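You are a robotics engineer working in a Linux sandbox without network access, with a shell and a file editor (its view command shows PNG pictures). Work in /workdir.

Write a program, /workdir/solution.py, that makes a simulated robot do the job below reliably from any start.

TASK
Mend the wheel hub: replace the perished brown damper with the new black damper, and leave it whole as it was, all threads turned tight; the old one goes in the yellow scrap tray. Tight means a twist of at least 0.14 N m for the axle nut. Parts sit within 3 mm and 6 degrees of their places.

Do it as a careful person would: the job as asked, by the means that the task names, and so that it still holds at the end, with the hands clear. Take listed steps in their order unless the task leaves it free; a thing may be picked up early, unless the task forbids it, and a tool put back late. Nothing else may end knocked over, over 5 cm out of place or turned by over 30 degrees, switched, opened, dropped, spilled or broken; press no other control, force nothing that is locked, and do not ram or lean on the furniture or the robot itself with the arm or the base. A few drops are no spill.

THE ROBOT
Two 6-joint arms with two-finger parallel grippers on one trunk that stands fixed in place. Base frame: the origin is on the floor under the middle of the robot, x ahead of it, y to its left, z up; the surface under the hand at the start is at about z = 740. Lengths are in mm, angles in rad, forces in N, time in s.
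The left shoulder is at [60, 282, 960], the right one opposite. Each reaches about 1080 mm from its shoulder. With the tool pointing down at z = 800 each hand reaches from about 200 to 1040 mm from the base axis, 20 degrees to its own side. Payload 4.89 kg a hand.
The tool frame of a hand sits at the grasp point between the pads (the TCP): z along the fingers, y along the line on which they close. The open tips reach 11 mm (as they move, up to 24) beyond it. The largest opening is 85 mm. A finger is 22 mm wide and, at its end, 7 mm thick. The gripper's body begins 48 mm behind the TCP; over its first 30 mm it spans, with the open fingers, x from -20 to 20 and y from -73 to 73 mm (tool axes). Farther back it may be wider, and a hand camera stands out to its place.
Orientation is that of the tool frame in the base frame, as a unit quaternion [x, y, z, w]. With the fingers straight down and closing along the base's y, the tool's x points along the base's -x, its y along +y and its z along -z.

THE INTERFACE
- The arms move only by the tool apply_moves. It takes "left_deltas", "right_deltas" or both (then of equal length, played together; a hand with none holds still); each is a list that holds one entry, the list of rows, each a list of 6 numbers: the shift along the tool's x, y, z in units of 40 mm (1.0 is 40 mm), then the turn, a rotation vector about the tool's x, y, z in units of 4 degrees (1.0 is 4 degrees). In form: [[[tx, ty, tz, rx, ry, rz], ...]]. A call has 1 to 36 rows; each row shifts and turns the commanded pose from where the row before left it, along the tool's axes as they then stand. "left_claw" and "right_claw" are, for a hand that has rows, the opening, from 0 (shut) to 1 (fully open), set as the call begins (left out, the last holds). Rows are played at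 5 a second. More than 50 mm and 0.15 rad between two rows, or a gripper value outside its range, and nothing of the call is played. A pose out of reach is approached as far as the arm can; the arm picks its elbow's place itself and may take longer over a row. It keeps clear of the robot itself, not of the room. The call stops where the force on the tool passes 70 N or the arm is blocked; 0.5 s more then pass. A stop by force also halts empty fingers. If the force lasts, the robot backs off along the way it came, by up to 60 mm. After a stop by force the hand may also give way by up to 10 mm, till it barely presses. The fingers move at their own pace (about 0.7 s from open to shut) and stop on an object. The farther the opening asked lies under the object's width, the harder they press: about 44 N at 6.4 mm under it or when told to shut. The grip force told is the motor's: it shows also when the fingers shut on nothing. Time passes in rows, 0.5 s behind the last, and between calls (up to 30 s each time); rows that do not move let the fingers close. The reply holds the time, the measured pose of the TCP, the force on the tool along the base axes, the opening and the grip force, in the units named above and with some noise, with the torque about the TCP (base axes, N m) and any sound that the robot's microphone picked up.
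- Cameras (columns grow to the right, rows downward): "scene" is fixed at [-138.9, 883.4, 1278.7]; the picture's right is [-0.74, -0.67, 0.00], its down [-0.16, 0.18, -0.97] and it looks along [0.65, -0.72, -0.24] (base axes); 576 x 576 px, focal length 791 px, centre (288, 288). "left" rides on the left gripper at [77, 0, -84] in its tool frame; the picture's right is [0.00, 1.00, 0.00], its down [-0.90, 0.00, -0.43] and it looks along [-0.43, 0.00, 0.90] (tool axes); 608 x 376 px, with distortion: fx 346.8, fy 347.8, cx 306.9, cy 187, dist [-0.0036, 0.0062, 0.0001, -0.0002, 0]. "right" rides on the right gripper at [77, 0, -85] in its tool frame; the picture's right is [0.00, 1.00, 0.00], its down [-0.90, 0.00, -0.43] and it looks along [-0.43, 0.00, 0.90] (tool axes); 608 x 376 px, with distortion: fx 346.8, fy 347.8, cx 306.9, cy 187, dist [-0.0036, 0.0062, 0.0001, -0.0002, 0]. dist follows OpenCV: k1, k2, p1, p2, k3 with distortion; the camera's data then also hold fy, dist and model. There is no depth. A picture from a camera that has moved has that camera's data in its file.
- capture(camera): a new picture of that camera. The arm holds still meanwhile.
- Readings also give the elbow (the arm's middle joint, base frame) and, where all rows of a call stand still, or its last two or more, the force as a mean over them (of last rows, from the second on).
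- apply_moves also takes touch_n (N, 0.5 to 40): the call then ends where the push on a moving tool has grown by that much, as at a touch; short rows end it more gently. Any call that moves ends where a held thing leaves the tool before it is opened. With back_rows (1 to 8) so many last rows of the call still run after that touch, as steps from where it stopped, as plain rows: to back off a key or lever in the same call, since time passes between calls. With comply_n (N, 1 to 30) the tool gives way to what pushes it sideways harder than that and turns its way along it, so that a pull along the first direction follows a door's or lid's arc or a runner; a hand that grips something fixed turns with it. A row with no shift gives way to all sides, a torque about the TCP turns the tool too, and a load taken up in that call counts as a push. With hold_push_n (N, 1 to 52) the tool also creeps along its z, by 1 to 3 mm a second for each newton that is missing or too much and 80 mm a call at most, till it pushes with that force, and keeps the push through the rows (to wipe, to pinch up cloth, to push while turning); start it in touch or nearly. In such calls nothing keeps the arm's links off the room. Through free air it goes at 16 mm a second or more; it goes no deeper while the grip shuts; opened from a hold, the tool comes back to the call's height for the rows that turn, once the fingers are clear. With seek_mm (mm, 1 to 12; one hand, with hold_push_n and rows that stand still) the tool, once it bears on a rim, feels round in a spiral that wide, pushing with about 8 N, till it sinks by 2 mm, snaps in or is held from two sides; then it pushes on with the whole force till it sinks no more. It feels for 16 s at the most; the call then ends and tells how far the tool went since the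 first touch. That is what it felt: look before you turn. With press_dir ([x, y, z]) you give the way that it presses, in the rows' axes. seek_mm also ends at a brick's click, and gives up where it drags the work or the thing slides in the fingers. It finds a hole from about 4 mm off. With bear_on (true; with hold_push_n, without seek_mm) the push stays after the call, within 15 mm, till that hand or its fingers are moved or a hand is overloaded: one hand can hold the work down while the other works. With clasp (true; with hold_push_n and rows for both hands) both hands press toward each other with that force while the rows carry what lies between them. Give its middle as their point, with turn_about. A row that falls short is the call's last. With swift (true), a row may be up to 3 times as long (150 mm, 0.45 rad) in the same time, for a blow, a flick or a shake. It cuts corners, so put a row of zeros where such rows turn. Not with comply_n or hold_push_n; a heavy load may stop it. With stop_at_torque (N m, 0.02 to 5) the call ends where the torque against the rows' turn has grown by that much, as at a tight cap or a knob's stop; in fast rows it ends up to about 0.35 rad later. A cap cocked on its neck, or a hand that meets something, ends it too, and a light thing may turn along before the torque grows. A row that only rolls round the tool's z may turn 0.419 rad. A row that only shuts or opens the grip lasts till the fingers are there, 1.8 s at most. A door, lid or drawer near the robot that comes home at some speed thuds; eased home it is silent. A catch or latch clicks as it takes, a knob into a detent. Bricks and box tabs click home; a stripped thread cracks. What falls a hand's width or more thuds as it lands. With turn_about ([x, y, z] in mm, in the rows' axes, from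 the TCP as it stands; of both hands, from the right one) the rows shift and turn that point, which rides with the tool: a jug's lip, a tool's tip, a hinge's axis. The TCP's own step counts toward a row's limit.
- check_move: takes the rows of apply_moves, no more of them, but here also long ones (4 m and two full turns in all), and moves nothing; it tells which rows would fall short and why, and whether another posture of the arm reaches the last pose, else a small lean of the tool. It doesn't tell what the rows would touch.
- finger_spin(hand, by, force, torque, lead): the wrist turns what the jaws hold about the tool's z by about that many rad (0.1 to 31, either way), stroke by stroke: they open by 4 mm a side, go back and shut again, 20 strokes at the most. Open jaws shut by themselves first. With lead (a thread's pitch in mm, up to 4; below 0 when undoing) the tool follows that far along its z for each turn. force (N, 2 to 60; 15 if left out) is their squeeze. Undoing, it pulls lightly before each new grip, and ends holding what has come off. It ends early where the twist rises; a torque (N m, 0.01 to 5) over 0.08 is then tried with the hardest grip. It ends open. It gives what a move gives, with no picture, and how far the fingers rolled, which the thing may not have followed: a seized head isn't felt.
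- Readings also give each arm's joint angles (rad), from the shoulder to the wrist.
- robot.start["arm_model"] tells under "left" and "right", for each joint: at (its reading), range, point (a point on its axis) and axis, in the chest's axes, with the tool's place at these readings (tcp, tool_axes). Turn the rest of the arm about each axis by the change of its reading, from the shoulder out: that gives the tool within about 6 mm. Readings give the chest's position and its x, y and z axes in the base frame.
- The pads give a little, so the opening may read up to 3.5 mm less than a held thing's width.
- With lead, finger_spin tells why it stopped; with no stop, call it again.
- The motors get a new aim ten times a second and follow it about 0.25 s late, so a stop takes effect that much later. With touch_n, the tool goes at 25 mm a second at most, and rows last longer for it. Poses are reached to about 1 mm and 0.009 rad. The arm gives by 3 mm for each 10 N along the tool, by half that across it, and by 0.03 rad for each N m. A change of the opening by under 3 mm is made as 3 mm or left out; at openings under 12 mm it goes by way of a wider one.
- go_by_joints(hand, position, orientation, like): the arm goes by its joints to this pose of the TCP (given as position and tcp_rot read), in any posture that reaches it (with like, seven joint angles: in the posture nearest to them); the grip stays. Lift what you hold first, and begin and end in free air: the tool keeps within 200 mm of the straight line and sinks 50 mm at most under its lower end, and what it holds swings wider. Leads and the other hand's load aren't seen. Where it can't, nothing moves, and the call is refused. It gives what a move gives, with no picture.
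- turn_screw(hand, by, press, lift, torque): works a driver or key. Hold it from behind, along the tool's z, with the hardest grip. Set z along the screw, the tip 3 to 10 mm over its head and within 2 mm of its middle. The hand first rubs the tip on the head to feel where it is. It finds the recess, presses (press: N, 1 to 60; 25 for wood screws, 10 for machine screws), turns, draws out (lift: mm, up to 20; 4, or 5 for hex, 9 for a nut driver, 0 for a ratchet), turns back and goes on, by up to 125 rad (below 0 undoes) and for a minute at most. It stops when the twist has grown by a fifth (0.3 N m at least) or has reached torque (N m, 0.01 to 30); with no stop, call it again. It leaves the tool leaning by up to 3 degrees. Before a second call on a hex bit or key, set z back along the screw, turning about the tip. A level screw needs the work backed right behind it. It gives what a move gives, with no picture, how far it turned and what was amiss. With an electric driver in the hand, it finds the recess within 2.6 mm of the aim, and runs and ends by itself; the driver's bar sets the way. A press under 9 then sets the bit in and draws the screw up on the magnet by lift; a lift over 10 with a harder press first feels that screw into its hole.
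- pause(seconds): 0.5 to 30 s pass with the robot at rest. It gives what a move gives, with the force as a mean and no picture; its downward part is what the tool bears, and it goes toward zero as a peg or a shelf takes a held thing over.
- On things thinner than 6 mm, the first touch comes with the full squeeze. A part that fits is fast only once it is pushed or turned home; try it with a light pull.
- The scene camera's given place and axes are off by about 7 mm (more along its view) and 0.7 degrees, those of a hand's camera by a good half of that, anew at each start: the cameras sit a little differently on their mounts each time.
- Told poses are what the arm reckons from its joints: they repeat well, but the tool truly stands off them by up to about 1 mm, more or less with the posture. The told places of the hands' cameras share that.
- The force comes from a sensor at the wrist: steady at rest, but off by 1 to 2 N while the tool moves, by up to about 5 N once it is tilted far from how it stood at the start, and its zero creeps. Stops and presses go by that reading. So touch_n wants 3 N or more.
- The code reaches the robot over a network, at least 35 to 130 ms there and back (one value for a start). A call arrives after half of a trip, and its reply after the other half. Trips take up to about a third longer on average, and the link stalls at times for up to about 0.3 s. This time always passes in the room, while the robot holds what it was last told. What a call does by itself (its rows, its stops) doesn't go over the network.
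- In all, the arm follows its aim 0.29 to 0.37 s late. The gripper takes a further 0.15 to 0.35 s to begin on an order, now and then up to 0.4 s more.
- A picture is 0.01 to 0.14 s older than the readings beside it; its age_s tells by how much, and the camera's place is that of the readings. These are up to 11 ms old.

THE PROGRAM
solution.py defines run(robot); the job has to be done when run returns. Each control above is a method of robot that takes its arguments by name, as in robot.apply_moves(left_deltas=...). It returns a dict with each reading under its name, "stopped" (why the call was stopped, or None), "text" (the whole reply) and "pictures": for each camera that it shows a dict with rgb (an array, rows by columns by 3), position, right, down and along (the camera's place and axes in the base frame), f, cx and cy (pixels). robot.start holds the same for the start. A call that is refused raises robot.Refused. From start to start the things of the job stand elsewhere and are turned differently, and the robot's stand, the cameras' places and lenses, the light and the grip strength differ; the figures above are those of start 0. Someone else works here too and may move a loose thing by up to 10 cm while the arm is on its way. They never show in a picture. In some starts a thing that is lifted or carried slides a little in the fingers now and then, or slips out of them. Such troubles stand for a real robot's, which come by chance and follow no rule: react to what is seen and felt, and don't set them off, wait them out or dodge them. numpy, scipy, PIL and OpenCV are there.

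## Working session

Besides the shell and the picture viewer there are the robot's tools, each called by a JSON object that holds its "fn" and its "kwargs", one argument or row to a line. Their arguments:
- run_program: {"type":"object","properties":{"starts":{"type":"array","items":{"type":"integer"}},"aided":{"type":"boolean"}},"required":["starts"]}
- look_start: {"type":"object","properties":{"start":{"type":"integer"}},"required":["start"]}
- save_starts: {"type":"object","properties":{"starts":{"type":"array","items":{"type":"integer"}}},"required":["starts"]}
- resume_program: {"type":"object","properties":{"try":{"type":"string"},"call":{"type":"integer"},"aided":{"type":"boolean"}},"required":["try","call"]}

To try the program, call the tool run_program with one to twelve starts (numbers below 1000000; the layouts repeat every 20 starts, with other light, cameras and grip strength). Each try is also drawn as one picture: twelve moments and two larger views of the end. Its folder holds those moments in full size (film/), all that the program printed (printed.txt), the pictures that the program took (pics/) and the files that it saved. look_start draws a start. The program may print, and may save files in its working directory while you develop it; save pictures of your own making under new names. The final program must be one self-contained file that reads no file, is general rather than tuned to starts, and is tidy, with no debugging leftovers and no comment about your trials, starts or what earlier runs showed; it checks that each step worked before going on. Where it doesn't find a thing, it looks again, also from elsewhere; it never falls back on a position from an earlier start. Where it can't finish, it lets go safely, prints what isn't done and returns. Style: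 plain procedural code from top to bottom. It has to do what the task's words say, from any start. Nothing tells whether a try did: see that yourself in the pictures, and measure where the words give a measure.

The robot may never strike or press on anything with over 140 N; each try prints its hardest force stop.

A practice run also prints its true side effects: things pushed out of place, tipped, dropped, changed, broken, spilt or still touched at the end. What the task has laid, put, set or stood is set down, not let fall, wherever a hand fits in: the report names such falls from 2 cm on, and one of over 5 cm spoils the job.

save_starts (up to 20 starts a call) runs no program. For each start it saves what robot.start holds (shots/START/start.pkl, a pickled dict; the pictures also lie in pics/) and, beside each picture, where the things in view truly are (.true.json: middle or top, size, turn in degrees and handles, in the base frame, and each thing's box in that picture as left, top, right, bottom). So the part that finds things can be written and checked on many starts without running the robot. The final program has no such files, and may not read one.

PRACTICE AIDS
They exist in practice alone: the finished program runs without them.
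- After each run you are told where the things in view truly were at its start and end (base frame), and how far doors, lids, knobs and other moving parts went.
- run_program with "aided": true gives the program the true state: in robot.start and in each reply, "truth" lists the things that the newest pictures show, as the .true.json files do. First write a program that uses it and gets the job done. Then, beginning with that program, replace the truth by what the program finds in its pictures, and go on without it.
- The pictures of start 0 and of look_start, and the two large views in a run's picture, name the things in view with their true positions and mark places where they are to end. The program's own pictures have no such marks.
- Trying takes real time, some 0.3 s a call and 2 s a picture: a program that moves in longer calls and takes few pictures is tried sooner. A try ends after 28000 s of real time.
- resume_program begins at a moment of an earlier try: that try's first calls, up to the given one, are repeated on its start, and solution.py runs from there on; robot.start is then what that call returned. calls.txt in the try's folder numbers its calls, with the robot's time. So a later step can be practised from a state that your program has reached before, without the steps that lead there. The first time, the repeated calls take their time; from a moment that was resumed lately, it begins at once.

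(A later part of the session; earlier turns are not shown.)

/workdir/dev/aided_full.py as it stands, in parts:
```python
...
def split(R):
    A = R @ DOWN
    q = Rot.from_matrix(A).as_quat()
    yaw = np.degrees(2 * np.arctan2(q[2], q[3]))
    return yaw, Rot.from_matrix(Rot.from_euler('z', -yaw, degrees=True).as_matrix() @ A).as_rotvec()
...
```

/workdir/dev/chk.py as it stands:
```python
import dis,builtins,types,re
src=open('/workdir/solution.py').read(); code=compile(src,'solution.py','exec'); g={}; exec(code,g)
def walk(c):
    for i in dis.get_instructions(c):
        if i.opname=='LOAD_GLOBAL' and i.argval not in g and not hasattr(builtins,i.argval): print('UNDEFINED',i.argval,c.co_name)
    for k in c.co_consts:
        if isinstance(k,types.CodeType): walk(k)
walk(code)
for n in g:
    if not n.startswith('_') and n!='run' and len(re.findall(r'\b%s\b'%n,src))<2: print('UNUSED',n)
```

```bash
cd /workdir; wc -l solution.py; ls runs | tail -5; head -60 solution.py
```

```text
1340 solution.py
031_start405
031_start406
031_start407
031_start408
031_start409
"""Mends the wheel hub with the left arm: strips it, swaps the brown damper for the black one, rebuilds it.

Lengths are in mm and angles in degrees. A pose is a pair: a place and a matrix of axes."""
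import cv2
import numpy as np
from scipy.spatial.transform import Rotation

# Heights of the bench and of the hub's faces, and the axle's thread.
BENCH = 740.0
TRAY_FLOOR, PLATE, HUB_FACE, SPROCKET = BENCH + 4, BENCH + 8, BENCH + 78, BENCH + 100.5
THREAD_START, AXLE_TOP = BENCH + 162.5, BENCH + 170
TRAVEL, OVERVIEW = BENCH + 220, BENCH + 320
LEAD = 1.25
POCKET_RADIUS = 38.0
LEAFLET = 100.0         # how far behind the axle the leaflet begins to slope up
FRONT_EDGE = 240.0      # how far before the axle the bench ends
TWIST = 0.22            # N m, safely over what counts as tight
SURE = 0.38             # the agreement with a picture from which a thing counts as seen

# For each thing: its colour, its size seen from above, its height, the turn after which it looks the same,
# its width in the grip, how far over its foot the finger tips go, and the height of its foot in the hub.
THINGS = {
    'nut': dict(colour='grey', size=21, height=9.6, repeat=60, width=19, bite=1.5, seat=BENCH + 154.7),
    'washer': dict(colour='yellow', size=30, height=3.7, repeat=0, width=30, bite=0.6, seat=BENCH + 151),
    'spacer': dict(colour='grey', size=22, height=18, repeat=0, width=22, bite=2.3, seat=BENCH + 133),
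    'cover': dict(colour='black', size=42, height=12, repeat=0, width=42, bite=1.8, seat=BENCH + 121),
    'carrier': dict(colour='grey', size=152, height=50, repeat=90, width=42, bite=34.3, seat=BENCH + 71),
    'old damper': dict(colour='brown', size=44, height=26, repeat=360, width=50, bite=17.8, seat=BENCH + 62),
    'new damper': dict(colour='black', size=44, height=26, repeat=360, width=50, bite=17.8, seat=BENCH + 62),
    'tray': dict(colour='yellow', size=140, height=35, repeat=180),
}

# The parts on the axle from the top down, each with the place beside the hub near which it is laid.
STACK = {'nut': (-45, 165), 'washer': (22, 160), 'spacer': (-45, 222), 'cover': (34, 228), 'carrier': (-10, 320)}
KEYED = ('carrier', 'old damper', 'new damper')     # these go in only when rightly turned

# How a fallen thing may lie other than upright, as turns about z, x and y, and the things that have no upper side.
DAMPER_FACES = [(0, 0, 90), (0, 0, 180), (0, 0, 270), (-22, -90, 0), (22, 90, 0)]
TOPPLED = {'nut': [(0, 0, 90)], 'spacer': [(0, 0, 90)], 'cover': [(0, 0, 90), (0, 0, 180)],
           'old damper': DAMPER_FACES, 'new damper': DAMPER_FACES}
REVERSIBLE = ('nut', 'washer', 'spacer')
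LOOK_ALIKES = {'nut': 'spacer', 'spacer': 'nut', 'cover': 'new damper', 'new damper': 'cover'}
PITCH_RANGE = (-50, 59)     # how far the hand can pitch close to the bench; its camera rises as the angle grows

# Colours as log(red / green) and log(green / blue), less those of the bench.
HUES = {'green': (0, 0), 'blue': (-0.1, -0.42), 'grey': (0.19, -0.14), 'brown': (0.31, 0.0), 'yellow': (0.35, 0.55),
        'red': (0.9, -0.05)}
OPPONENT = np.array([[0.33, 0.33, 0.33], [1.2, -1.2, 0], [0.4, 0.4, -0.8]], np.float32).T

UP = np.array([0.0, 0.0, 1.0])
DOWN = np.diag([-1.0, 1.0, -1.0])
ARM_AXIS = np.array([60.0, 420.0])

now = {}                # the robot's newest readings
mount = np.zeros(6)     # how far the left camera sits off its told place and axes
known = {}              # the pose in which the hub and each thing were last seen or left
mounted = set()         # the things that sit in the hub
fallen = set()          # the things that have slipped out of the fingers, and may lie any way up
missing = set()         # the things that have to be searched for
letdowns = []           # the places at which a lost thing seemed to lie but did not
```

{"fn": "run_program", "kwargs": {
  "starts": [410,411,412,413,414,415,416,417,418,419]
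}}

```text
start 410: the program ran to its end; ended at 589 s after 395 calls; force stops 0; side effects: none; picture: runs/032_start410/film.png
truly, at the start (base frame, mm): black damper middle [690.0, -158.0, 753.0], turned -48.0 degrees; sprocket carrier middle [787.0, 105.0, 836.0], turned -90.0 degrees; dust cover middle [787.0, 105.0, 867.0], turned -90.0 degrees; axle spacer middle [787.0, 105.0, 882.0], turned -90.0 degrees; thick washer middle [787.0, 105.0, 893.0], turned -90.0 degrees; axle nut middle [787.0, 105.0, 900.0], turned -90.0 degrees; hub scrap top [827.0, -145.0, 744.0], turned -90.0 degrees; ribbed board middle [647.0, 305.0, 748.0], turned -90.0 degrees
truly, at the end (base frame, mm): sprocket carrier middle [787.0, 105.0, 836.0], turned -90.0 degrees; dust cover middle [787.0, 105.0, 867.0], turned -89.0 degrees; axle spacer middle [788.0, 105.0, 882.0], turned -92.0 degrees; thick washer middle [787.0, 105.0, 893.0], turned -91.0 degrees; axle nut middle [787.0, 105.0, 900.0], turned 57.0 degrees; perished brown damper middle [826.0, -147.0, 757.0], turned 174.0 degrees; hub scrap top [827.0, -145.0, 744.0], turned -90.0 degrees; leaflet middle [994.0, 147.0, 873.0], turned -89.0 degrees; ribbed board middle [647.0, 305.0, 748.0], turned -90.0 degrees; yellow scrap tray middle [827.0, -145.0, 757.0], turned -90.0 degrees
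The nut bears a twist of 0.28 N m.
The hub is mended.

start 411: the program ran to its end; ended at 642 s after 416 calls; force stops 0; side effects: none; picture: runs/032_start411/film.png
truly, at the start (base frame, mm): black damper middle [520.0, 183.0, 753.0], turned -145.0 degrees; black damper middle [449.0, 305.0, 815.0], turned -180.0 degrees; sprocket carrier middle [487.0, 305.0, 836.0], turned -90.0 degrees; dust cover middle [487.0, 305.0, 867.0], turned -90.0 degrees; axle spacer middle [487.0, 305.0, 882.0], turned -90.0 degrees; thick washer middle [487.0, 305.0, 893.0], turned -90.0 degrees; axle nut middle [487.0, 305.0, 900.0], turned -90.0 degrees; perished brown damper middle [487.0, 267.0, 815.0], turned -90.0 degrees; hub scrap top [394.0, 51.0, 744.0], turned 170.0 degrees; yellow scrap tray middle [394.0, 51.0, 757.0], turned 170.0 degrees
truly, at the end (base frame, mm): black damper middle [487.0, 267.0, 815.0], turned -90.0 degrees; black damper middle [449.0, 305.0, 815.0], turned 180.0 degrees; sprocket carrier middle [487.0, 306.0, 836.0], turned -90.0 degrees; dust cover middle [487.0, 305.0, 867.0], turned -90.0 degrees; axle spacer middle [487.0, 305.0, 882.0], turned -89.0 degrees; thick washer middle [487.0, 306.0, 893.0], turned -92.0 degrees; axle nut middle [487.0, 305.0, 900.0], turned 132.0 degrees; perished brown damper middle [394.0, 51.0, 757.0], turned -100.0 degrees; leaflet middle [704.0, 359.0, 873.0], turned -93.0 degrees; ribbed board middle [347.0, 505.0, 748.0], turned -90.0 degrees; yellow scrap tray middle [394.0, 51.0, 757.0], turned 170.0 degrees; white slide middle [352.0, -585.0, 757.0], turned 0.0 degrees; ramp plate middle [499.0, -635.0, 764.0], turned -65.0 degrees; white slide middle [352.0, -635.0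, 757.0], turned 0.0 degrees
The nut bears a twist of 0.27 N m.
The hub is mended.

start 412: the program ran to its end; ended at 590 s after 395 calls; force stops 0; side effects: none; picture: runs/032_start412/film.png
truly, at the start (base frame, mm): black damper middle [365.0, 121.0, 753.0], turned -37.0 degrees; sprocket carrier middle [537.0, 305.0, 836.0], turned -90.0 degrees; dust cover middle [537.0, 305.0, 867.0], turned -90.0 degrees; axle spacer middle [537.0, 305.0, 882.0], turned -90.0 degrees; thick washer middle [537.0, 305.0, 893.0], turned -90.0 degrees; axle nut middle [537.0, 305.0, 900.0], turned -90.0 degrees; hub scrap top [514.0, 95.0, 744.0], turned -87.0 degrees; ribbed board middle [397.0, 505.0, 748.0], turned -90.0 degrees; yellow scrap tray middle [514.0, 95.0, 757.0], turned -87.0 degrees; leaflet middle [768.0, 375.0, 873.0], turned -92.0 degrees
truly, at the end (base frame, mm): sprocket carrier middle [537.0, 304.0, 836.0], turned -90.0 degrees; dust cover middle [537.0, 305.0, 867.0], turned -92.0 degrees; axle spacer middle [537.0, 305.0, 882.0], turned -90.0 degrees; thick washer middle [537.0, 305.0, 893.0], turned -90.0 degrees; axle nut middle [537.0, 305.0, 900.0], turned 180.0 degrees; perished brown damper middle [517.0, 96.0, 757.0], turned -177.0 degrees; hub scrap top [514.0, 95.0, 744.0], turned -87.0 degrees; leaflet middle [768.0, 375.0, 873.0], turned -92.0 degrees; yellow scrap tray middle [514.0, 95.0, 757.0], turned -87.0 degrees; ribbed board middle [397.0, 505.0, 748.0], turned -90.0 degrees; white slide middle [402.0, -585.0, 757.0], turned 0.0 degrees; white slide middle [402.0, -635.0, 757.0], turned 0.0 degrees
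The nut bears a twist of 0.26 N m.
The hub is mended.

start 413: the program ran to its end; ended at 634 s after 415 calls; force stops 0; side effects: none; picture: runs/032_start413/film.png
truly, at the start (base frame, mm): black damper middle [280.0, 213.0, 753.0], turned -27.0 degrees; sprocket carrier middle [437.0, 255.0, 836.0], turned -90.0 degrees; dust cover middle [437.0, 255.0, 867.0], turned -90.0 degrees; axle spacer middle [437.0, 255.0, 882.0], turned -90.0 degrees; thick washer middle [437.0, 255.0, 893.0], turned -90.0 degrees; axle nut middle [437.0, 255.0, 900.0], turned -90.0 degrees; hub scrap top [305.0, -16.0, 744.0], turned 63.0 degrees; leaflet middle [681.0, 398.0, 873.0], turned -89.0 degrees; yellow scrap tray middle [305.0, -16.0, 757.0], turned 63.0 degrees
truly, at the end (base frame, mm): sprocket carrier middle [437.0, 255.0, 836.0], turned -90.0 degrees; dust cover middle [438.0, 255.0, 867.0], turned -91.0 degrees; axle spacer middle [437.0, 254.0, 882.0], turned -90.0 degrees; thick washer middle [437.0, 255.0, 893.0], turned -90.0 degrees; axle nut middle [437.0, 255.0, 900.0], turned 178.0 degrees; perished brown damper middle [304.0, -15.0, 757.0], turned 153.0 degrees; hub scrap top [305.0, -16.0, 744.0], turned 63.0 degrees; leaflet middle [681.0, 398.0, 873.0], turned -89.0 degrees; ribbed board middle [297.0, 455.0, 748.0], turned -90.0 degrees; yellow scrap tray middle [305.0, -16.0, 757.0], turned 63.0 degrees; leaflet middle [686.0, -485.0, 873.0], turned -90.0 degrees
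The nut bears a twist of 0.26 N m.
The hub is mended.

start 414: the program ran to its end; ended at 596 s after 397 calls; force stops 0; side effects: none; picture: runs/032_start414/film.png
truly, at the start (base frame, mm): black damper middle [596.0, -85.0, 753.0], turned -164.0 degrees; sprocket carrier middle [737.0, 55.0, 836.0], turned -90.0 degrees; dust cover middle [737.0, 55.0, 867.0], turned -90.0 degrees; axle spacer middle [737.0, 55.0, 882.0], turned -90.0 degrees; thick washer middle [737.0, 55.0, 893.0], turned -90.0 degrees; axle nut middle [737.0, 55.0, 900.0], turned -90.0 degrees; hub scrap top [777.0, -195.0, 744.0], turned -90.0 degrees; ribbed board middle [597.0, 255.0, 748.0], turned -90.0 degrees; green roller middle [622.0, -450.0, 758.0], turned -90.0 degrees; green roller middle [687.0, -450.0, 758.0], turned -90.0 degrees; green roller middle [752.0, -450.0, 758.0], turned -90.0 degrees; leaflet middle [939.0, 216.0, 873.0], turned -90.0 degrees; green roller middle [622.0, -520.0, 758.0], turned -90.0 degrees; roller board middle [687.0, -485.0, 746.0], turned -90.0 degrees; yellow scrap tray middle [777.0, -195.0, 757.0], turned -90.0 degrees; green roller middle [687.0, -520.0, 758.0], turned -90.0 degrees
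truly, at the end (base frame, mm): sprocket carrier middle [738.0, 55.0, 836.0], turned -90.0 degrees; dust cover middle [738.0, 55.0, 867.0], turned -90.0 degrees; axle spacer middle [737.0, 55.0, 882.0], turned -91.0 degrees; thick washer middle [737.0, 55.0, 893.0], turned -90.0 degrees; axle nut middle [737.0, 55.0, 900.0], turned 58.0 degrees; perished brown damper middle [774.0, -193.0, 757.0], turned 173.0 degrees; hub scrap top [777.0, -195.0, 744.0], turned -90.0 degrees; leaflet middle [939.0, 216.0, 873.0], turned -90.0 degrees; ribbed board middle [597.0, 255.0, 748.0], turned -90.0 degrees; yellow scrap tray middle [777.0, -195.0, 757.0], turned -90.0 degrees
The nut bears a twist of 0.30 N m.
The hub is mended.

start 415: the program ran to its end; ended at 596 s after 394 calls; force stops 0; side effects: none; picture: runs/032_start415/film.png
truly, at the start (base frame, mm): black damper middle [460.0, 45.0, 753.0], turned 94.0 degrees; sprocket carrier middle [587.0, 205.0, 836.0], turned -90.0 degrees; dust cover middle [587.0, 205.0, 867.0], turned -90.0 degrees; axle spacer middle [587.0, 205.0, 882.0], turned -90.0 degrees; thick washer middle [587.0, 205.0, 893.0], turned -90.0 degrees; axle nut middle [587.0, 205.0, 900.0], turned -90.0 degrees; hub scrap top [627.0, -45.0, 744.0], turned -90.0 degrees; yellow scrap tray middle [627.0, -45.0, 757.0], turned -90.0 degrees; ribbed board middle [447.0, 405.0, 748.0], turned -90.0 degrees
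truly, at the end (base frame, mm): sprocket carrier middle [587.0, 205.0, 836.0], turned -90.0 degrees; dust cover middle [587.0, 205.0, 867.0], turned -91.0 degrees; axle spacer middle [587.0, 205.0, 882.0], turned -90.0 degrees; thick washer middle [587.0, 205.0, 893.0], turned -90.0 degrees; axle nut middle [587.0, 205.0, 900.0], turned 134.0 degrees; perished brown damper middle [630.0, -46.0, 757.0], turned 180.0 degrees; hub scrap top [627.0, -45.0, 744.0], turned -90.0 degrees; leaflet middle [808.0, 322.0, 873.0], turned -91.0 degrees; ribbed board middle [447.0, 405.0, 748.0], turned -90.0 degrees; yellow scrap tray middle [627.0, -45.0, 757.0], turned -90.0 degrees
The nut bears a twist of 0.23 N m.
The hub is mended.

start 416: the program ran to its end; ended at 601 s after 388 calls; force stops 0; side effects: none; picture: runs/032_start416/film.png
truly, at the start (base frame, mm): black damper middle [554.0, 46.0, 753.0], turned -37.0 degrees; sprocket carrier middle [737.0, 55.0, 836.0], turned -90.0 degrees; dust cover middle [737.0, 55.0, 867.0], turned -90.0 degrees; axle spacer middle [737.0, 55.0, 882.0], turned -90.0 degrees; thick washer middle [737.0, 55.0, 893.0], turned -90.0 degrees; axle nut middle [737.0, 55.0, 900.0], turned -90.0 degrees; hub scrap top [777.0, -195.0, 744.0], turned -90.0 degrees; ribbed board middle [597.0, 255.0, 748.0], turned -90.0 degrees; yellow scrap tray middle [777.0, -195.0, 757.0], turned -90.0 degrees; green roller middle [622.0, -450.0, 758.0], turned -90.0 degrees
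truly, at the end (base frame, mm): sprocket carrier middle [736.0, 55.0, 836.0], turned -90.0 degrees; dust cover middle [737.0, 55.0, 867.0], turned -91.0 degrees; axle spacer middle [737.0, 54.0, 882.0], turned -90.0 degrees; thick washer middle [737.0, 55.0, 893.0], turned -91.0 degrees; axle nut middle [737.0, 55.0, 900.0], turned 56.0 degrees; perished brown damper middle [780.0, -195.0, 757.0], turned 172.0 degrees; hub scrap top [777.0, -195.0, 744.0], turned -90.0 degrees; leaflet middle [963.0, 202.0, 873.0], turned -85.0 degrees; ribbed board middle [597.0, 255.0, 748.0], turned -90.0 degrees; yellow scrap tray middle [777.0, -195.0, 757.0], turned -90.0 degrees
The nut bears a twist of 0.27 N m.
The hub is mended.

start 417: the program ran to its end; ended at 801 s after 489 calls; force stops 0; side effects: none; picture: runs/032_start417/film.png
truly, at the start (base frame, mm): black damper middle [495.0, 110.0, 753.0], turned -118.0 degrees; sprocket carrier middle [487.0, 305.0, 836.0], turned -90.0 degrees; dust cover middle [487.0, 305.0, 867.0], turned -90.0 degrees; axle spacer middle [487.0, 305.0, 882.0], turned -90.0 degrees; thick washer middle [487.0, 305.0, 893.0], turned -90.0 degrees; axle nut middle [487.0, 305.0, 900.0], turned -90.0 degrees; hub scrap top [324.0, 211.0, 744.0], turned 9.0 degrees; ribbed board middle [347.0, 505.0, 748.0], turned -90.0 degrees
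truly, at the end (base frame, mm): sprocket carrier middle [487.0, 305.0, 836.0], turned -90.0 degrees; dust cover middle [488.0, 305.0, 867.0], turned -92.0 degrees; axle spacer middle [487.0, 305.0, 882.0], turned -70.0 degrees; thick washer middle [487.0, 305.0, 893.0], turned -91.0 degrees; axle nut middle [487.0, 305.0, 900.0], turned -175.0 degrees; perished brown damper middle [324.0, 208.0, 757.0], turned 99.0 degrees; hub scrap top [324.0, 211.0, 744.0], turned 9.0 degrees; leaflet middle [694.0, 435.0, 873.0], turned -90.0 degrees; yellow scrap tray middle [324.0, 211.0, 757.0], turned 9.0 degrees; ribbed board middle [347.0, 505.0, 748.0], turned -90.0 degrees; white slide middle [352.0, -585.0, 757.0], turned 0.0 degrees; ramp plate middle [499.0, -635.0, 764.0], turned -65.0 degrees; white slide middle [352.0, -635.0, 757.0], turned 0.0 degrees
The spacer has slipped out of the fingers.
The spacer has slipped out of the fingers.
The nut bears a twist of 0.24 N m.
The hub is mended.

start 418: the program ran to its end; ended at 593 s after 401 calls; force stops 0; side effects: none; picture: runs/032_start418/film.png
truly, at the start (base frame, mm): black damper middle [608.0, -118.0, 753.0], turned -157.0 degrees; sprocket carrier middle [787.0, 105.0, 836.0], turned -90.0 degrees; dust cover middle [787.0, 105.0, 867.0], turned -90.0 degrees; axle spacer middle [787.0, 105.0, 882.0], turned -90.0 degrees; thick washer middle [787.0, 105.0, 893.0], turned -90.0 degrees; axle nut middle [787.0, 105.0, 900.0], turned -90.0 degrees; hub scrap top [827.0, -145.0, 744.0], turned -90.0 degrees; ribbed board middle [647.0, 305.0, 748.0], turned -90.0 degrees
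truly, at the end (base frame, mm): sprocket carrier middle [787.0, 105.0, 836.0], turned -90.0 degrees; dust cover middle [787.0, 105.0, 867.0], turned -91.0 degrees; axle spacer middle [787.0, 105.0, 882.0], turned -90.0 degrees; thick washer middle [786.0, 105.0, 893.0], turned -91.0 degrees; axle nut middle [787.0, 105.0, 900.0], turned 10.0 degrees; perished brown damper middle [828.0, -148.0, 757.0], turned 173.0 degrees; hub scrap top [827.0, -145.0, 744.0], turned -90.0 degrees; leaflet middle [997.0, 176.0, 873.0], turned -87.0 degrees; ribbed board middle [647.0, 305.0, 748.0], turned -90.0 degrees; yellow scrap tray middle [827.0, -145.0, 757.0], turned -90.0 degrees
The nut bears a twist of 0.23 N m.
The hub is mended.

start 419: the program ran to its end; ended at 649 s after 411 calls; force stops 0; side effects: none; picture: runs/032_start419/film.png
truly, at the start (base frame, mm): black damper middle [501.0, 68.0, 753.0], turned -163.0 degrees; black damper middle [599.0, 55.0, 815.0], turned -180.0 degrees; sprocket carrier middle [637.0, 55.0, 836.0], turned -90.0 degrees; dust cover middle [637.0, 55.0, 867.0], turned -90.0 degrees; axle spacer middle [637.0, 55.0, 882.0], turned -90.0 degrees; thick washer middle [637.0, 55.0, 893.0], turned -90.0 degrees; axle nut middle [637.0, 55.0, 900.0], turned -90.0 degrees; perished brown damper middle [637.0, 17.0, 815.0], turned -90.0 degrees; hub scrap top [548.0, -228.0, 744.0], turned 78.0 degrees; ribbed board middle [497.0, 255.0, 748.0], turned -90.0 degrees
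truly, at the end (base frame, mm): black damper middle [637.0, 17.0, 815.0], turned -90.0 degrees; black damper middle [599.0, 55.0, 815.0], turned -180.0 degrees; sprocket carrier middle [638.0, 55.0, 836.0], turned -90.0 degrees; dust cover middle [637.0, 55.0, 867.0], turned -92.0 degrees; axle spacer middle [637.0, 55.0, 882.0], turned -76.0 degrees; thick washer middle [637.0, 55.0, 893.0], turned -90.0 degrees; axle nut middle [637.0, 55.0, 900.0], turned 12.0 degrees; perished brown damper middle [546.0, -226.0, 757.0], turned 168.0 degrees; hub scrap top [548.0, -228.0, 744.0], turned 78.0 degrees; leaflet middle [848.0, 116.0, 873.0], turned -88.0 degrees; ribbed board middle [497.0, 255.0, 748.0], turned -90.0 degrees; yellow scrap tray middle [548.0, -228.0, 757.0], turned 78.0 degrees; green roller middle [522.0, -520.0, 758.0], turned -90.0 degrees; green roller middle [522.0, -450.0, 758.0], turned -90.0 degrees
The nut bears a twist of 0.25 N m.
The hub is mended.
```

View /workdir/runs/032_start417/film.png

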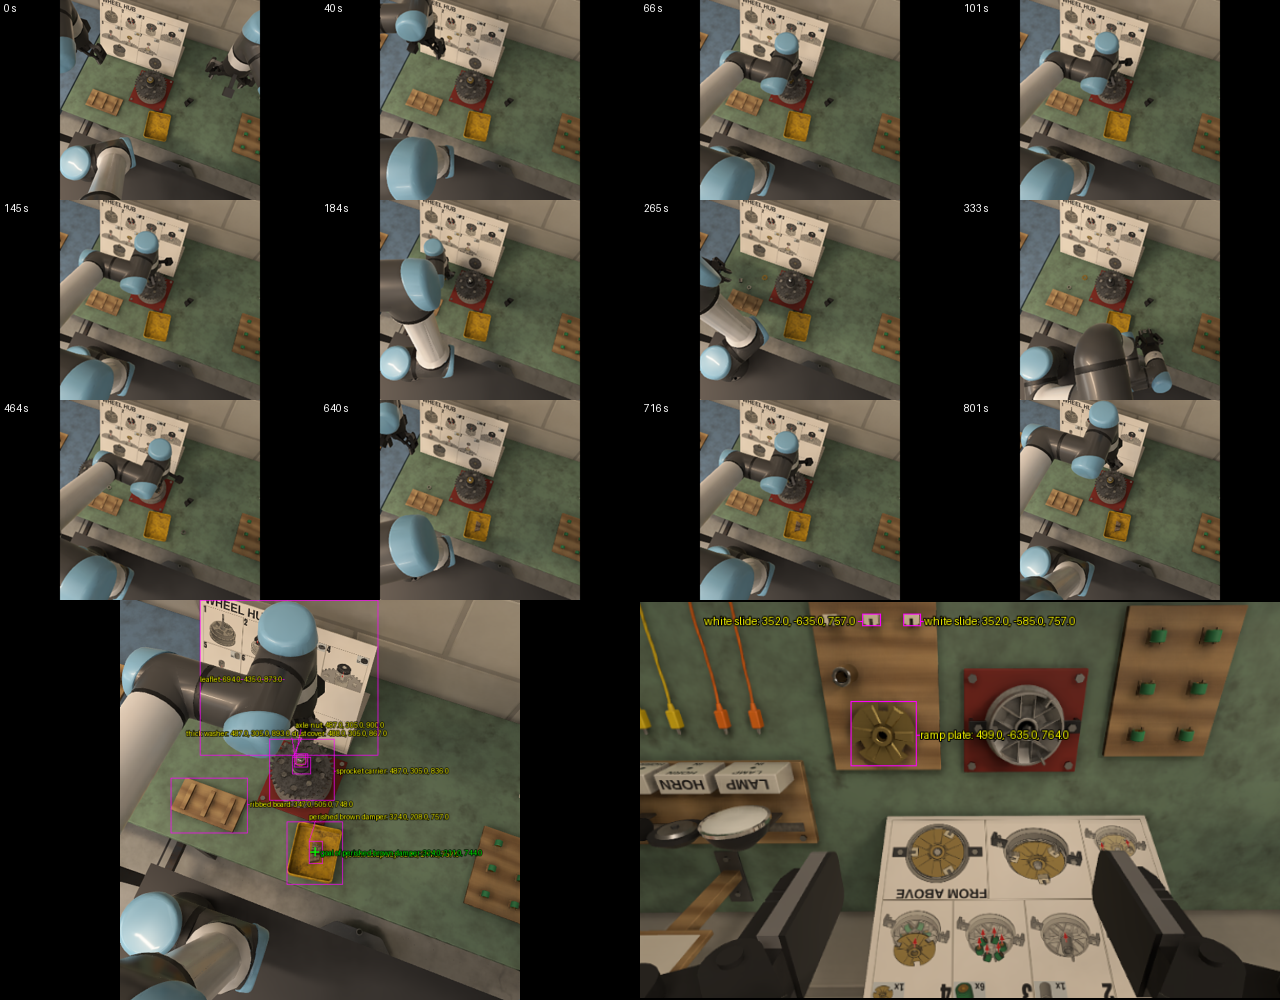

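View /workdir/runs/031_start409/film.png

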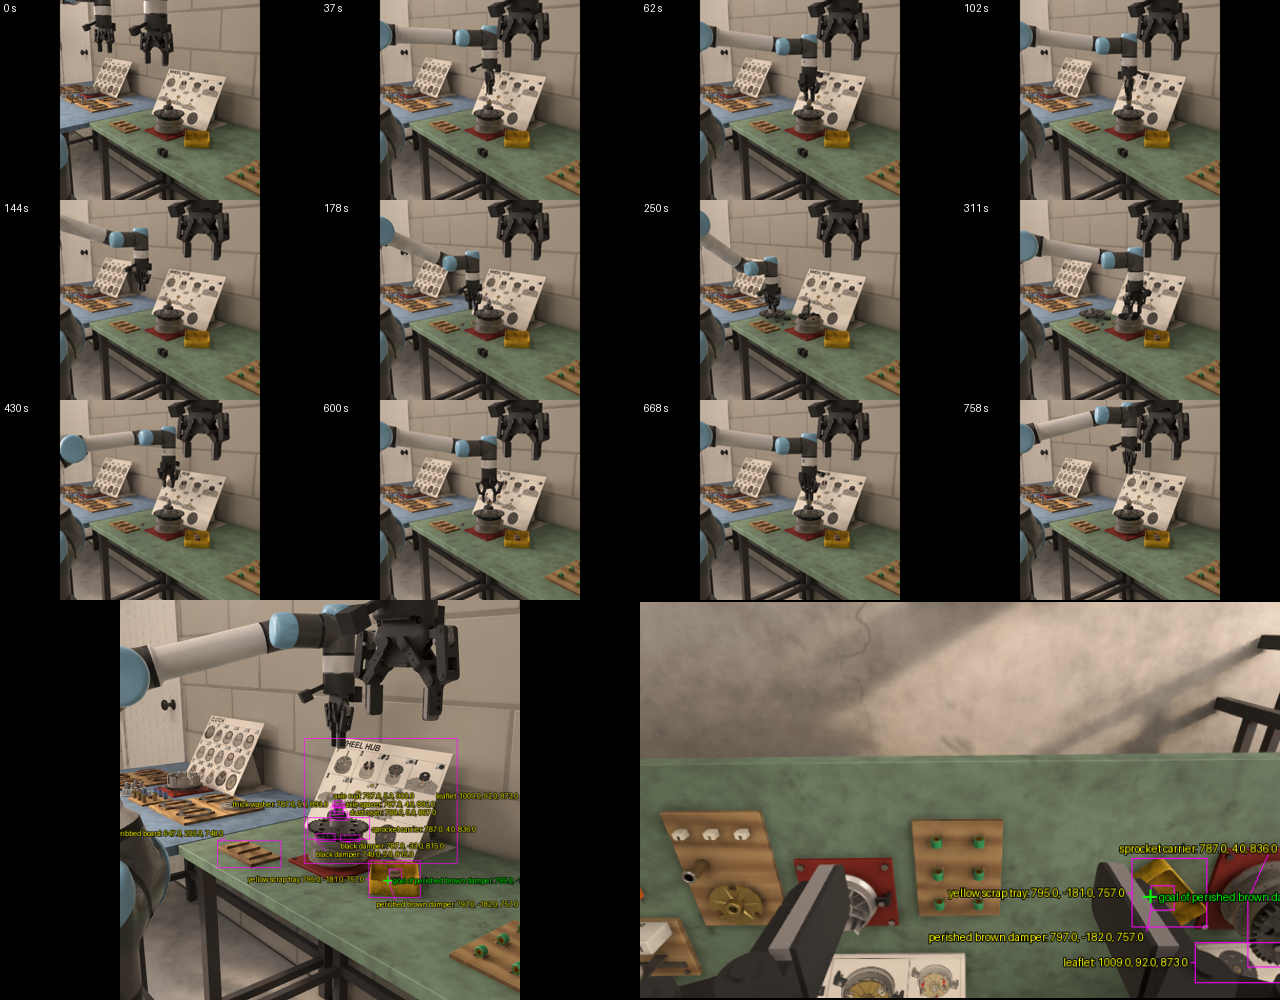

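```bash
cd /workdir; ls runs/031_start409; cat runs/031_start409/printed.txt; head -5 runs/031_start409/calls.txt | cut -c1-250; for r in 031_start409 031_start408 032_start417; do echo $r; awk '{print $0}' runs/$r/calls.txt | grep -oE 'apply_moves|capture|finger_spin|check_move|go_by_joints|pause' | sort | uniq -c; done
```

```text
calls.txt
film
film.png
pics
printed.txt
solution.py
The nut bears a twist of 0.23 N m.
The hub is mended.
1 2.1 s apply_moves
2 3.4 s apply_moves
3 3.5 s capture
4 5.3 s apply_moves
5 5.4 s capture
031_start409
    394 apply_moves
     72 capture
     65 check_move
      1 finger_spin
031_start408
    292 apply_moves
     60 capture
     45 check_move
      1 finger_spin
032_start417
    361 apply_moves
     70 capture
     57 check_move
      1 finger_spin
```

```bash
cd /workdir; grep capture runs/031_start409/calls.txt | tail -36 | tr '\n' ';'; echo; ls runs/031_start409/pics | grep png | tail -40 | tr '\n' ' '
python3 - <<'E'
import glob,cv2,numpy as np
fs=sorted(glob.glob('/workdir/runs/031_start409/pics/*left.png'))[-30:]
ims=[]
for f in fs:
    im=cv2.resize(cv2.imread(f),(304,188)); cv2.putText(im,f.split('/')[-1][:3],(5,20),0,0.6,(0,255,255),2); ims.append(im)
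while len(ims)%5: ims.append(np.zeros_like(ims[0]))
cv2.imwrite('/tmp/m409.png',np.vstack([np.hstack(ims[i:i+5]) for i in range(0,len(ims),5)]))
E
```

```text
234 324.4 s capture;238 328.6 s capture;242 336.5 s capture;250 351.3 s capture;255 356.5 s capture;261 361.6 s capture;266 369.9 s capture;274 380.6 s capture;279 385.1 s capture;284 389.5 s capture;289 396.9 s capture;296 406.0 s capture;300 409.1 s capture;304 412.0 s capture;308 414.6 s capture;311 418.5 s capture;313 419.9 s capture;317 423.7 s capture;330 444.8 s capture;338 450.9 s capture;351 472.4 s capture;359 478.5 s capture;372 500.0 s capture;381 507.2 s capture;394 522.0 s capture;407 539.8 s capture;420 561.2 s capture;433 578.1 s capture;440 585.6 s capture;445 594.0 s capture;453 604.4 s capture;457 609.4 s capture;461 612.5 s capture;465 618.6 s capture;472 625.7 s capture;524 748.2 s capture;
246_left.png 250_left.png 255_left.png 265_left.png 270_left.png 275_left.png 279_left.png 288_left.png 293_left.png 299_left.png 305_left.png 313_left.png 318_left.png 324_left.png 329_left.png 336_left.png 341_left.png 345_left.png 349_left.png 352_left.png 354_left.png 358_left.png 372_left.png 380_left.png 394_left.png 402_left.png 416_left.png 425_left.png 439_left.png 453_left.png 466_left.png 480_left.png 487_left.png 492_left.png 501_left.png 505_left.png 509_left.png 513_left.png 520_left.png 576_left.png 
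```

View /tmp/m409.png

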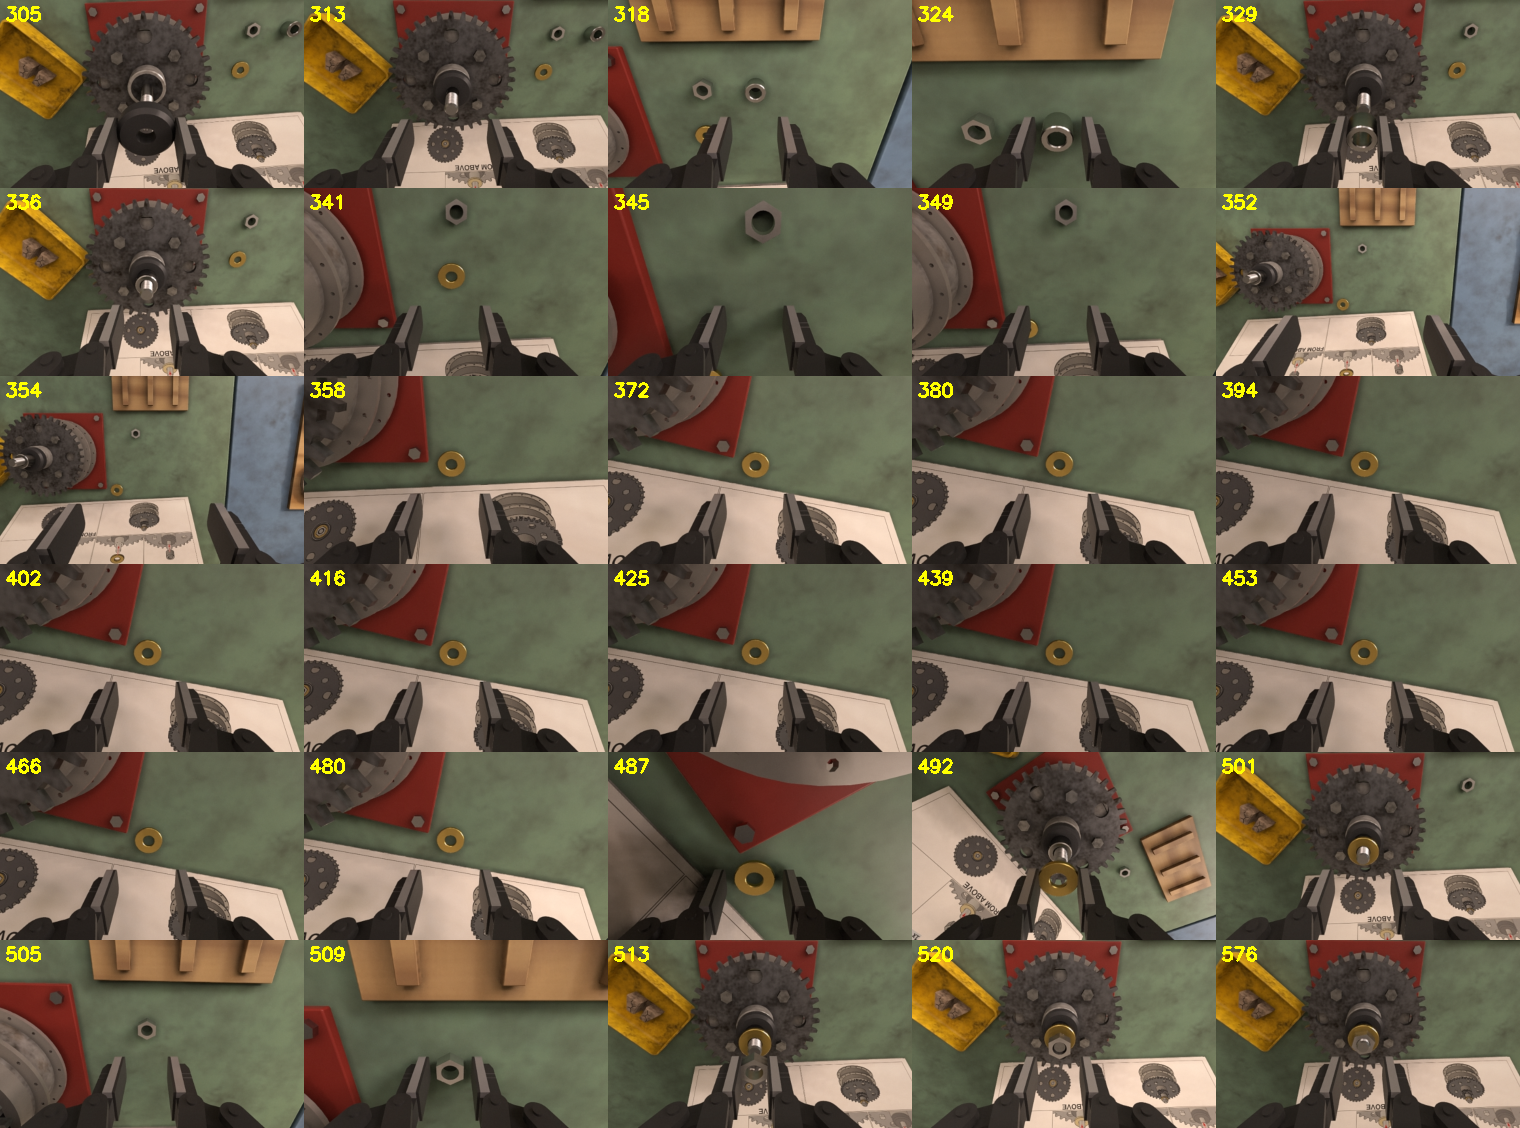

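```bash
cd /workdir; ls dev dev/src; cat dev/build.sh; grep -n '^def ' solution.py; sed -n 315,446p runs/031_start409/calls.txt | awk '{printf "%s %s %s; ", $1,$2,$4}'
```

```text
dev:
aided.py
aided_full.py
base.py
build.sh
cal.pkl
cal2.pkl
chk.py
data.py
e1.py
e10.py
e11.py
e12.py
e13.py
e14.py
e15.py
e16.py
e17.py
e18.py
e19.py
e2.py
e20.py
e21.py
e22.py
e23.py
e24.py
e25.py
e26.py
e27.py
e3.py
e4.py
e5.py
e6.py
e7.py
e8.py
e9.py
geo.py
geo2.py
lg.py
mont.py
off.py
old_camera.py
pre.py
shim.py
shw.py
src
src_v1
src_v2
src_v3
src_v4
sub.py
t_b.py
t_blue.py
t_c29.py
t_c41.py
t_cal.py
t_car.py
t_car2.py
t_cg.py
t_close.py
t_cov.py
t_d.py
t_d2.py
t_d3.py
t_dam.py
t_f.py
t_find.py
t_hand.py
t_mv.py
t_n.py
t_n2.py
t_n3.py
t_reg.py
t_s2.py
t_search.py
t_top.py
t_top2.py
t_tr.py
tags.py
tk.py
v1_shim.py
x_chk.py
x_drop.py
x_pitch.py
x_slip.py
x_slip2.py
x_slip3.py
x_spot.py

dev/src:
10_head.py
20_models.py
30_camera.py
40_motion.py
50_find.py
60_handle.py
70_job.py
#!/bin/bash
cd /workdir; cat dev/src/*.py > solution.py
[ "$1" = final ] || cat $1 dev/shim.py >> solution.py
python3 dev/chk.py; wc -l solution.py; awk 'length>120{print FILENAME": "FNR}' dev/src/*.py
65:def turn_by(degrees):
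69:def turn_of(axes):
73:def wrap(angle, period=360):
77:def yaw_of(axes):
82:def tilt_of(axes):
86:def at_height(place, z):
90:def apart(a, b):
95:def grid(middle, reach, step):
101:def tool(hand='left'):
105:def tip(opening):
112:def ring(radius, corners=32, middle=(0, 0), phase=0):
117:def rim(outline, z, step=1.5):
127:def uprights(corners, foot, top):
132:def shape(edges, solids, face, walls=()):
139:def make_shapes():
186:def hub_steps():
192:def bolts():
199:def pockets():
206:def post(radius, middle, foot, top):
211:def in_leaflet(points):
217:def home(name):
223:def inside(name, places, half):
228:def past_tray_wall(place, points):
235:def levels(name, place):
250:def middle_of(name, pose):
254:def lowest(name, pose):
259:def lying(name, axes, place):
265:def resting_poses(name, place):
287:def camera(pic, offset=None):
294:def project(pic, points, offset=None):
307:def sample(image, uv):
315:def shows(pic, layer, points):
320:def clear_of(pic, bodies, margin=0):
328:def fingers():
339:def known_bodies():
353:def prepare(pic):
382:def unexplained(pic, name):
387:def hidden(points, eye, solids):
401:def outline_in(pic, model, place, axes, offset=None):
421:def nearest_edges(pic, uv, normal, reach):
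439:def fit(views, posed, spread, reaches, start=None):
462:def agreement(pic, name, place, axes, shifts):
497:def match(pic, name, poses, reach, spread=(3, 3, 0.01, 0.01, 0.01, 5)):
519:def pointing(yaw, pitch=0.0):
524:def wrist_angle(place, axes):
530:def leaning(place):
537:def play(robot, rows, opening=None, hand='left', **options):
549:def grip(robot, opening):
553:def holding(width):
557:def shift(robot, way, step=45, hand='left', **options):
562:def roll(robot, angle, step=22, **options):
568:def rows_to(place, axes, step, turn_step):
585:def move(robot, place, axes, step=45, **options):
589:def can_reach(robot, place, axes):
595:def aim(robot, place, axes, **options):
602:def rise(robot, height, step=45):
606:def is_at(place, axes):
610:def travel(robot, place, axes, opening, **options):
622:def picture(robot):
626:def overview(robot, place, height=OVERVIEW):
637:def hub_in(pic):
648:def calibrate(pics, place, axes):
668:def find_hub(robot):
690:def find_pocket(robot):
703:def free_spot(robot, name, first=None):
723:def perched(pic, name, pose):
742:def seen_at(pic, name, place, reach):
750:def patches(pic, name):
764:def doubts(place):
769:def sightings(pic, name, patience):
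789:def search(robot, name, patience=0):
806:def find(robot, name):
818:def crowding(name, tcp, axes, width, pic=None):
841:def righting(name, up):
850:def grip_point(name, ahead, width, axes):
860:def grip_options(name, blocked):
875:def best_grip(robot, name, pic=None, shunned=()):
898:def note(name, pose):
910:def hover(robot, name, tcp, axes, width):
916:def stands_free(pic, name, pose):
924:def by_its_slot(pic, name, pose):
933:def look_closely(robot, name):
951:def locate(robot, name):
972:def take(robot, name, tcp, axes, width, fits):
1009:def held_pose(held):
1014:def hand_for(held, place, own):
1020:def still_held(robot, name, held):
1032:def carry(robot, name, held, place, own):
1053:def check_grip(robot, name, held):
1070:def let_go(robot, name, held, level):
1078:def lower(robot, name, held, level):
1085:def put_down(robot, name, held, spot):
1107:def tray_is_there(robot):
1113:def put_in_tray(robot, name, held):
1130:def put_in_hub(robot, name, held):
1153:def feel_home(robot, name, held, level):
1169:def grip_nut(robot, yaw, foot):
1182:def stroke_range(flats):
1189:def pulls_free(robot):
1195:def unscrew(robot):
1210:def start_thread(robot):
1223:def twist_borne(robot):
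1238:def tighten(robot):
1264:def has_arrived(name, goal):
1271:def bring(robot, name, goal):
1311:def stand_clear(robot):
1319:def run(robot):
315 422.3 apply_moves; 316 423.6 apply_moves; 317 423.7 capture; 318 424.0 check_move; 319 425.4 apply_moves; 320 430.3 apply_moves; 321 431.6 apply_moves; 322 432.9 apply_moves; 323 434.2 apply_moves; 324 435.1 apply_moves; 325 436.4 apply_moves; 326 436.6 check_move; 327 438.1 apply_moves; 328 443.4 apply_moves; 329 444.7 apply_moves; 330 444.8 capture; 331 445.1 check_move; 332 446.4 apply_moves; 333 447.8 apply_moves; 334 448.7 apply_moves; 335 449.8 apply_moves; 336 449.9 check_move; 337 450.8 apply_moves; 338 450.9 capture; 339 451.2 check_move; 340 452.5 apply_moves; 341 457.8 apply_moves; 342 459.1 apply_moves; 343 460.4 apply_moves; 344 461.8 apply_moves; 345 462.7 apply_moves; 346 464.0 apply_moves; 347 464.1 check_move; 348 465.7 apply_moves; 349 471.0 apply_moves; 350 472.3 apply_moves; 351 472.4 capture; 352 472.6 check_move; 353 474.0 apply_moves; 354 475.3 apply_moves; 355 476.2 apply_moves; 356 477.4 apply_moves; 357 477.5 check_move; 358 478.4 apply_moves; 359 478.5 capture; 360 478.8 check_move; 361 480.1 apply_moves; 362 485.4 apply_moves; 363 486.7 apply_moves; 364 488.0 apply_moves; 365 489.4 apply_moves; 366 490.3 apply_moves; 367 491.6 apply_moves; 368 491.8 check_move; 369 493.3 apply_moves; 370 498.6 apply_moves; 371 499.9 apply_moves; 372 500.0 capture; 373 500.3 check_move; 374 501.2 apply_moves; 375 502.5 apply_moves; 376 503.9 apply_moves; 377 504.8 apply_moves; 378 506.1 apply_moves; 379 506.2 check_move; 380 507.1 apply_moves; 381 507.2 capture; 382 507.5 check_move; 383 508.8 apply_moves; 384 510.7 apply_moves; 385 512.0 apply_moves; 386 513.3 apply_moves; 387 514.8 apply_moves; 388 515.7 apply_moves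; 389 517.0 apply_moves; 390 517.1 check_move; 391 518.6 apply_moves; 392 520.6 apply_moves; 393 521.9 apply_moves; 394 522.0 capture; 395 522.2 check_move; 396 523.5 apply_moves; 397 527.1 apply_moves; 398 528.4 apply_moves; 399 529.7 apply_moves; 400 531.0 apply_moves; 401 531.9 apply_moves; 402 533.2 apply_moves; 403 533.4 check_move; 404 534.9 apply_moves; 405 538.4 apply_moves; 406 539.7 apply_moves; 407 539.8 capture; 408 540.0 check_move; 409 541.4 apply_moves; 410 546.7 apply_moves; 411 548.0 apply_moves; 412 549.3 apply_moves; 413 550.7 apply_moves; 414 551.6 apply_moves; 415 552.7 apply_moves; 416 552.8 check_move; 417 554.5 apply_moves; 418 559.8 apply_moves; 419 561.1 apply_moves; 420 561.2 capture; 421 561.5 check_move; 422 562.9 apply_moves; 423 566.0 apply_moves; 424 567.3 apply_moves; 425 568.6 apply_moves; 426 569.9 apply_moves; 427 570.8 apply_moves; 428 571.9 apply_moves; 429 572.0 check_move; 430 573.6 apply_moves; 431 576.7 apply_moves; 432 578.0 apply_moves; 433 578.1 capture; 434 578.4 check_move; 435 579.8 apply_moves; 436 581.7 apply_moves; 437 583.0 apply_moves; 438 584.3 apply_moves; 439 585.5 apply_moves; 440 585.6 capture; 441 587.5 apply_moves; 442 589.5 apply_moves; 443 592.2 apply_moves; 444 593.9 apply_moves; 445 594.0 capture; 446 595.2 apply_moves; 
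```

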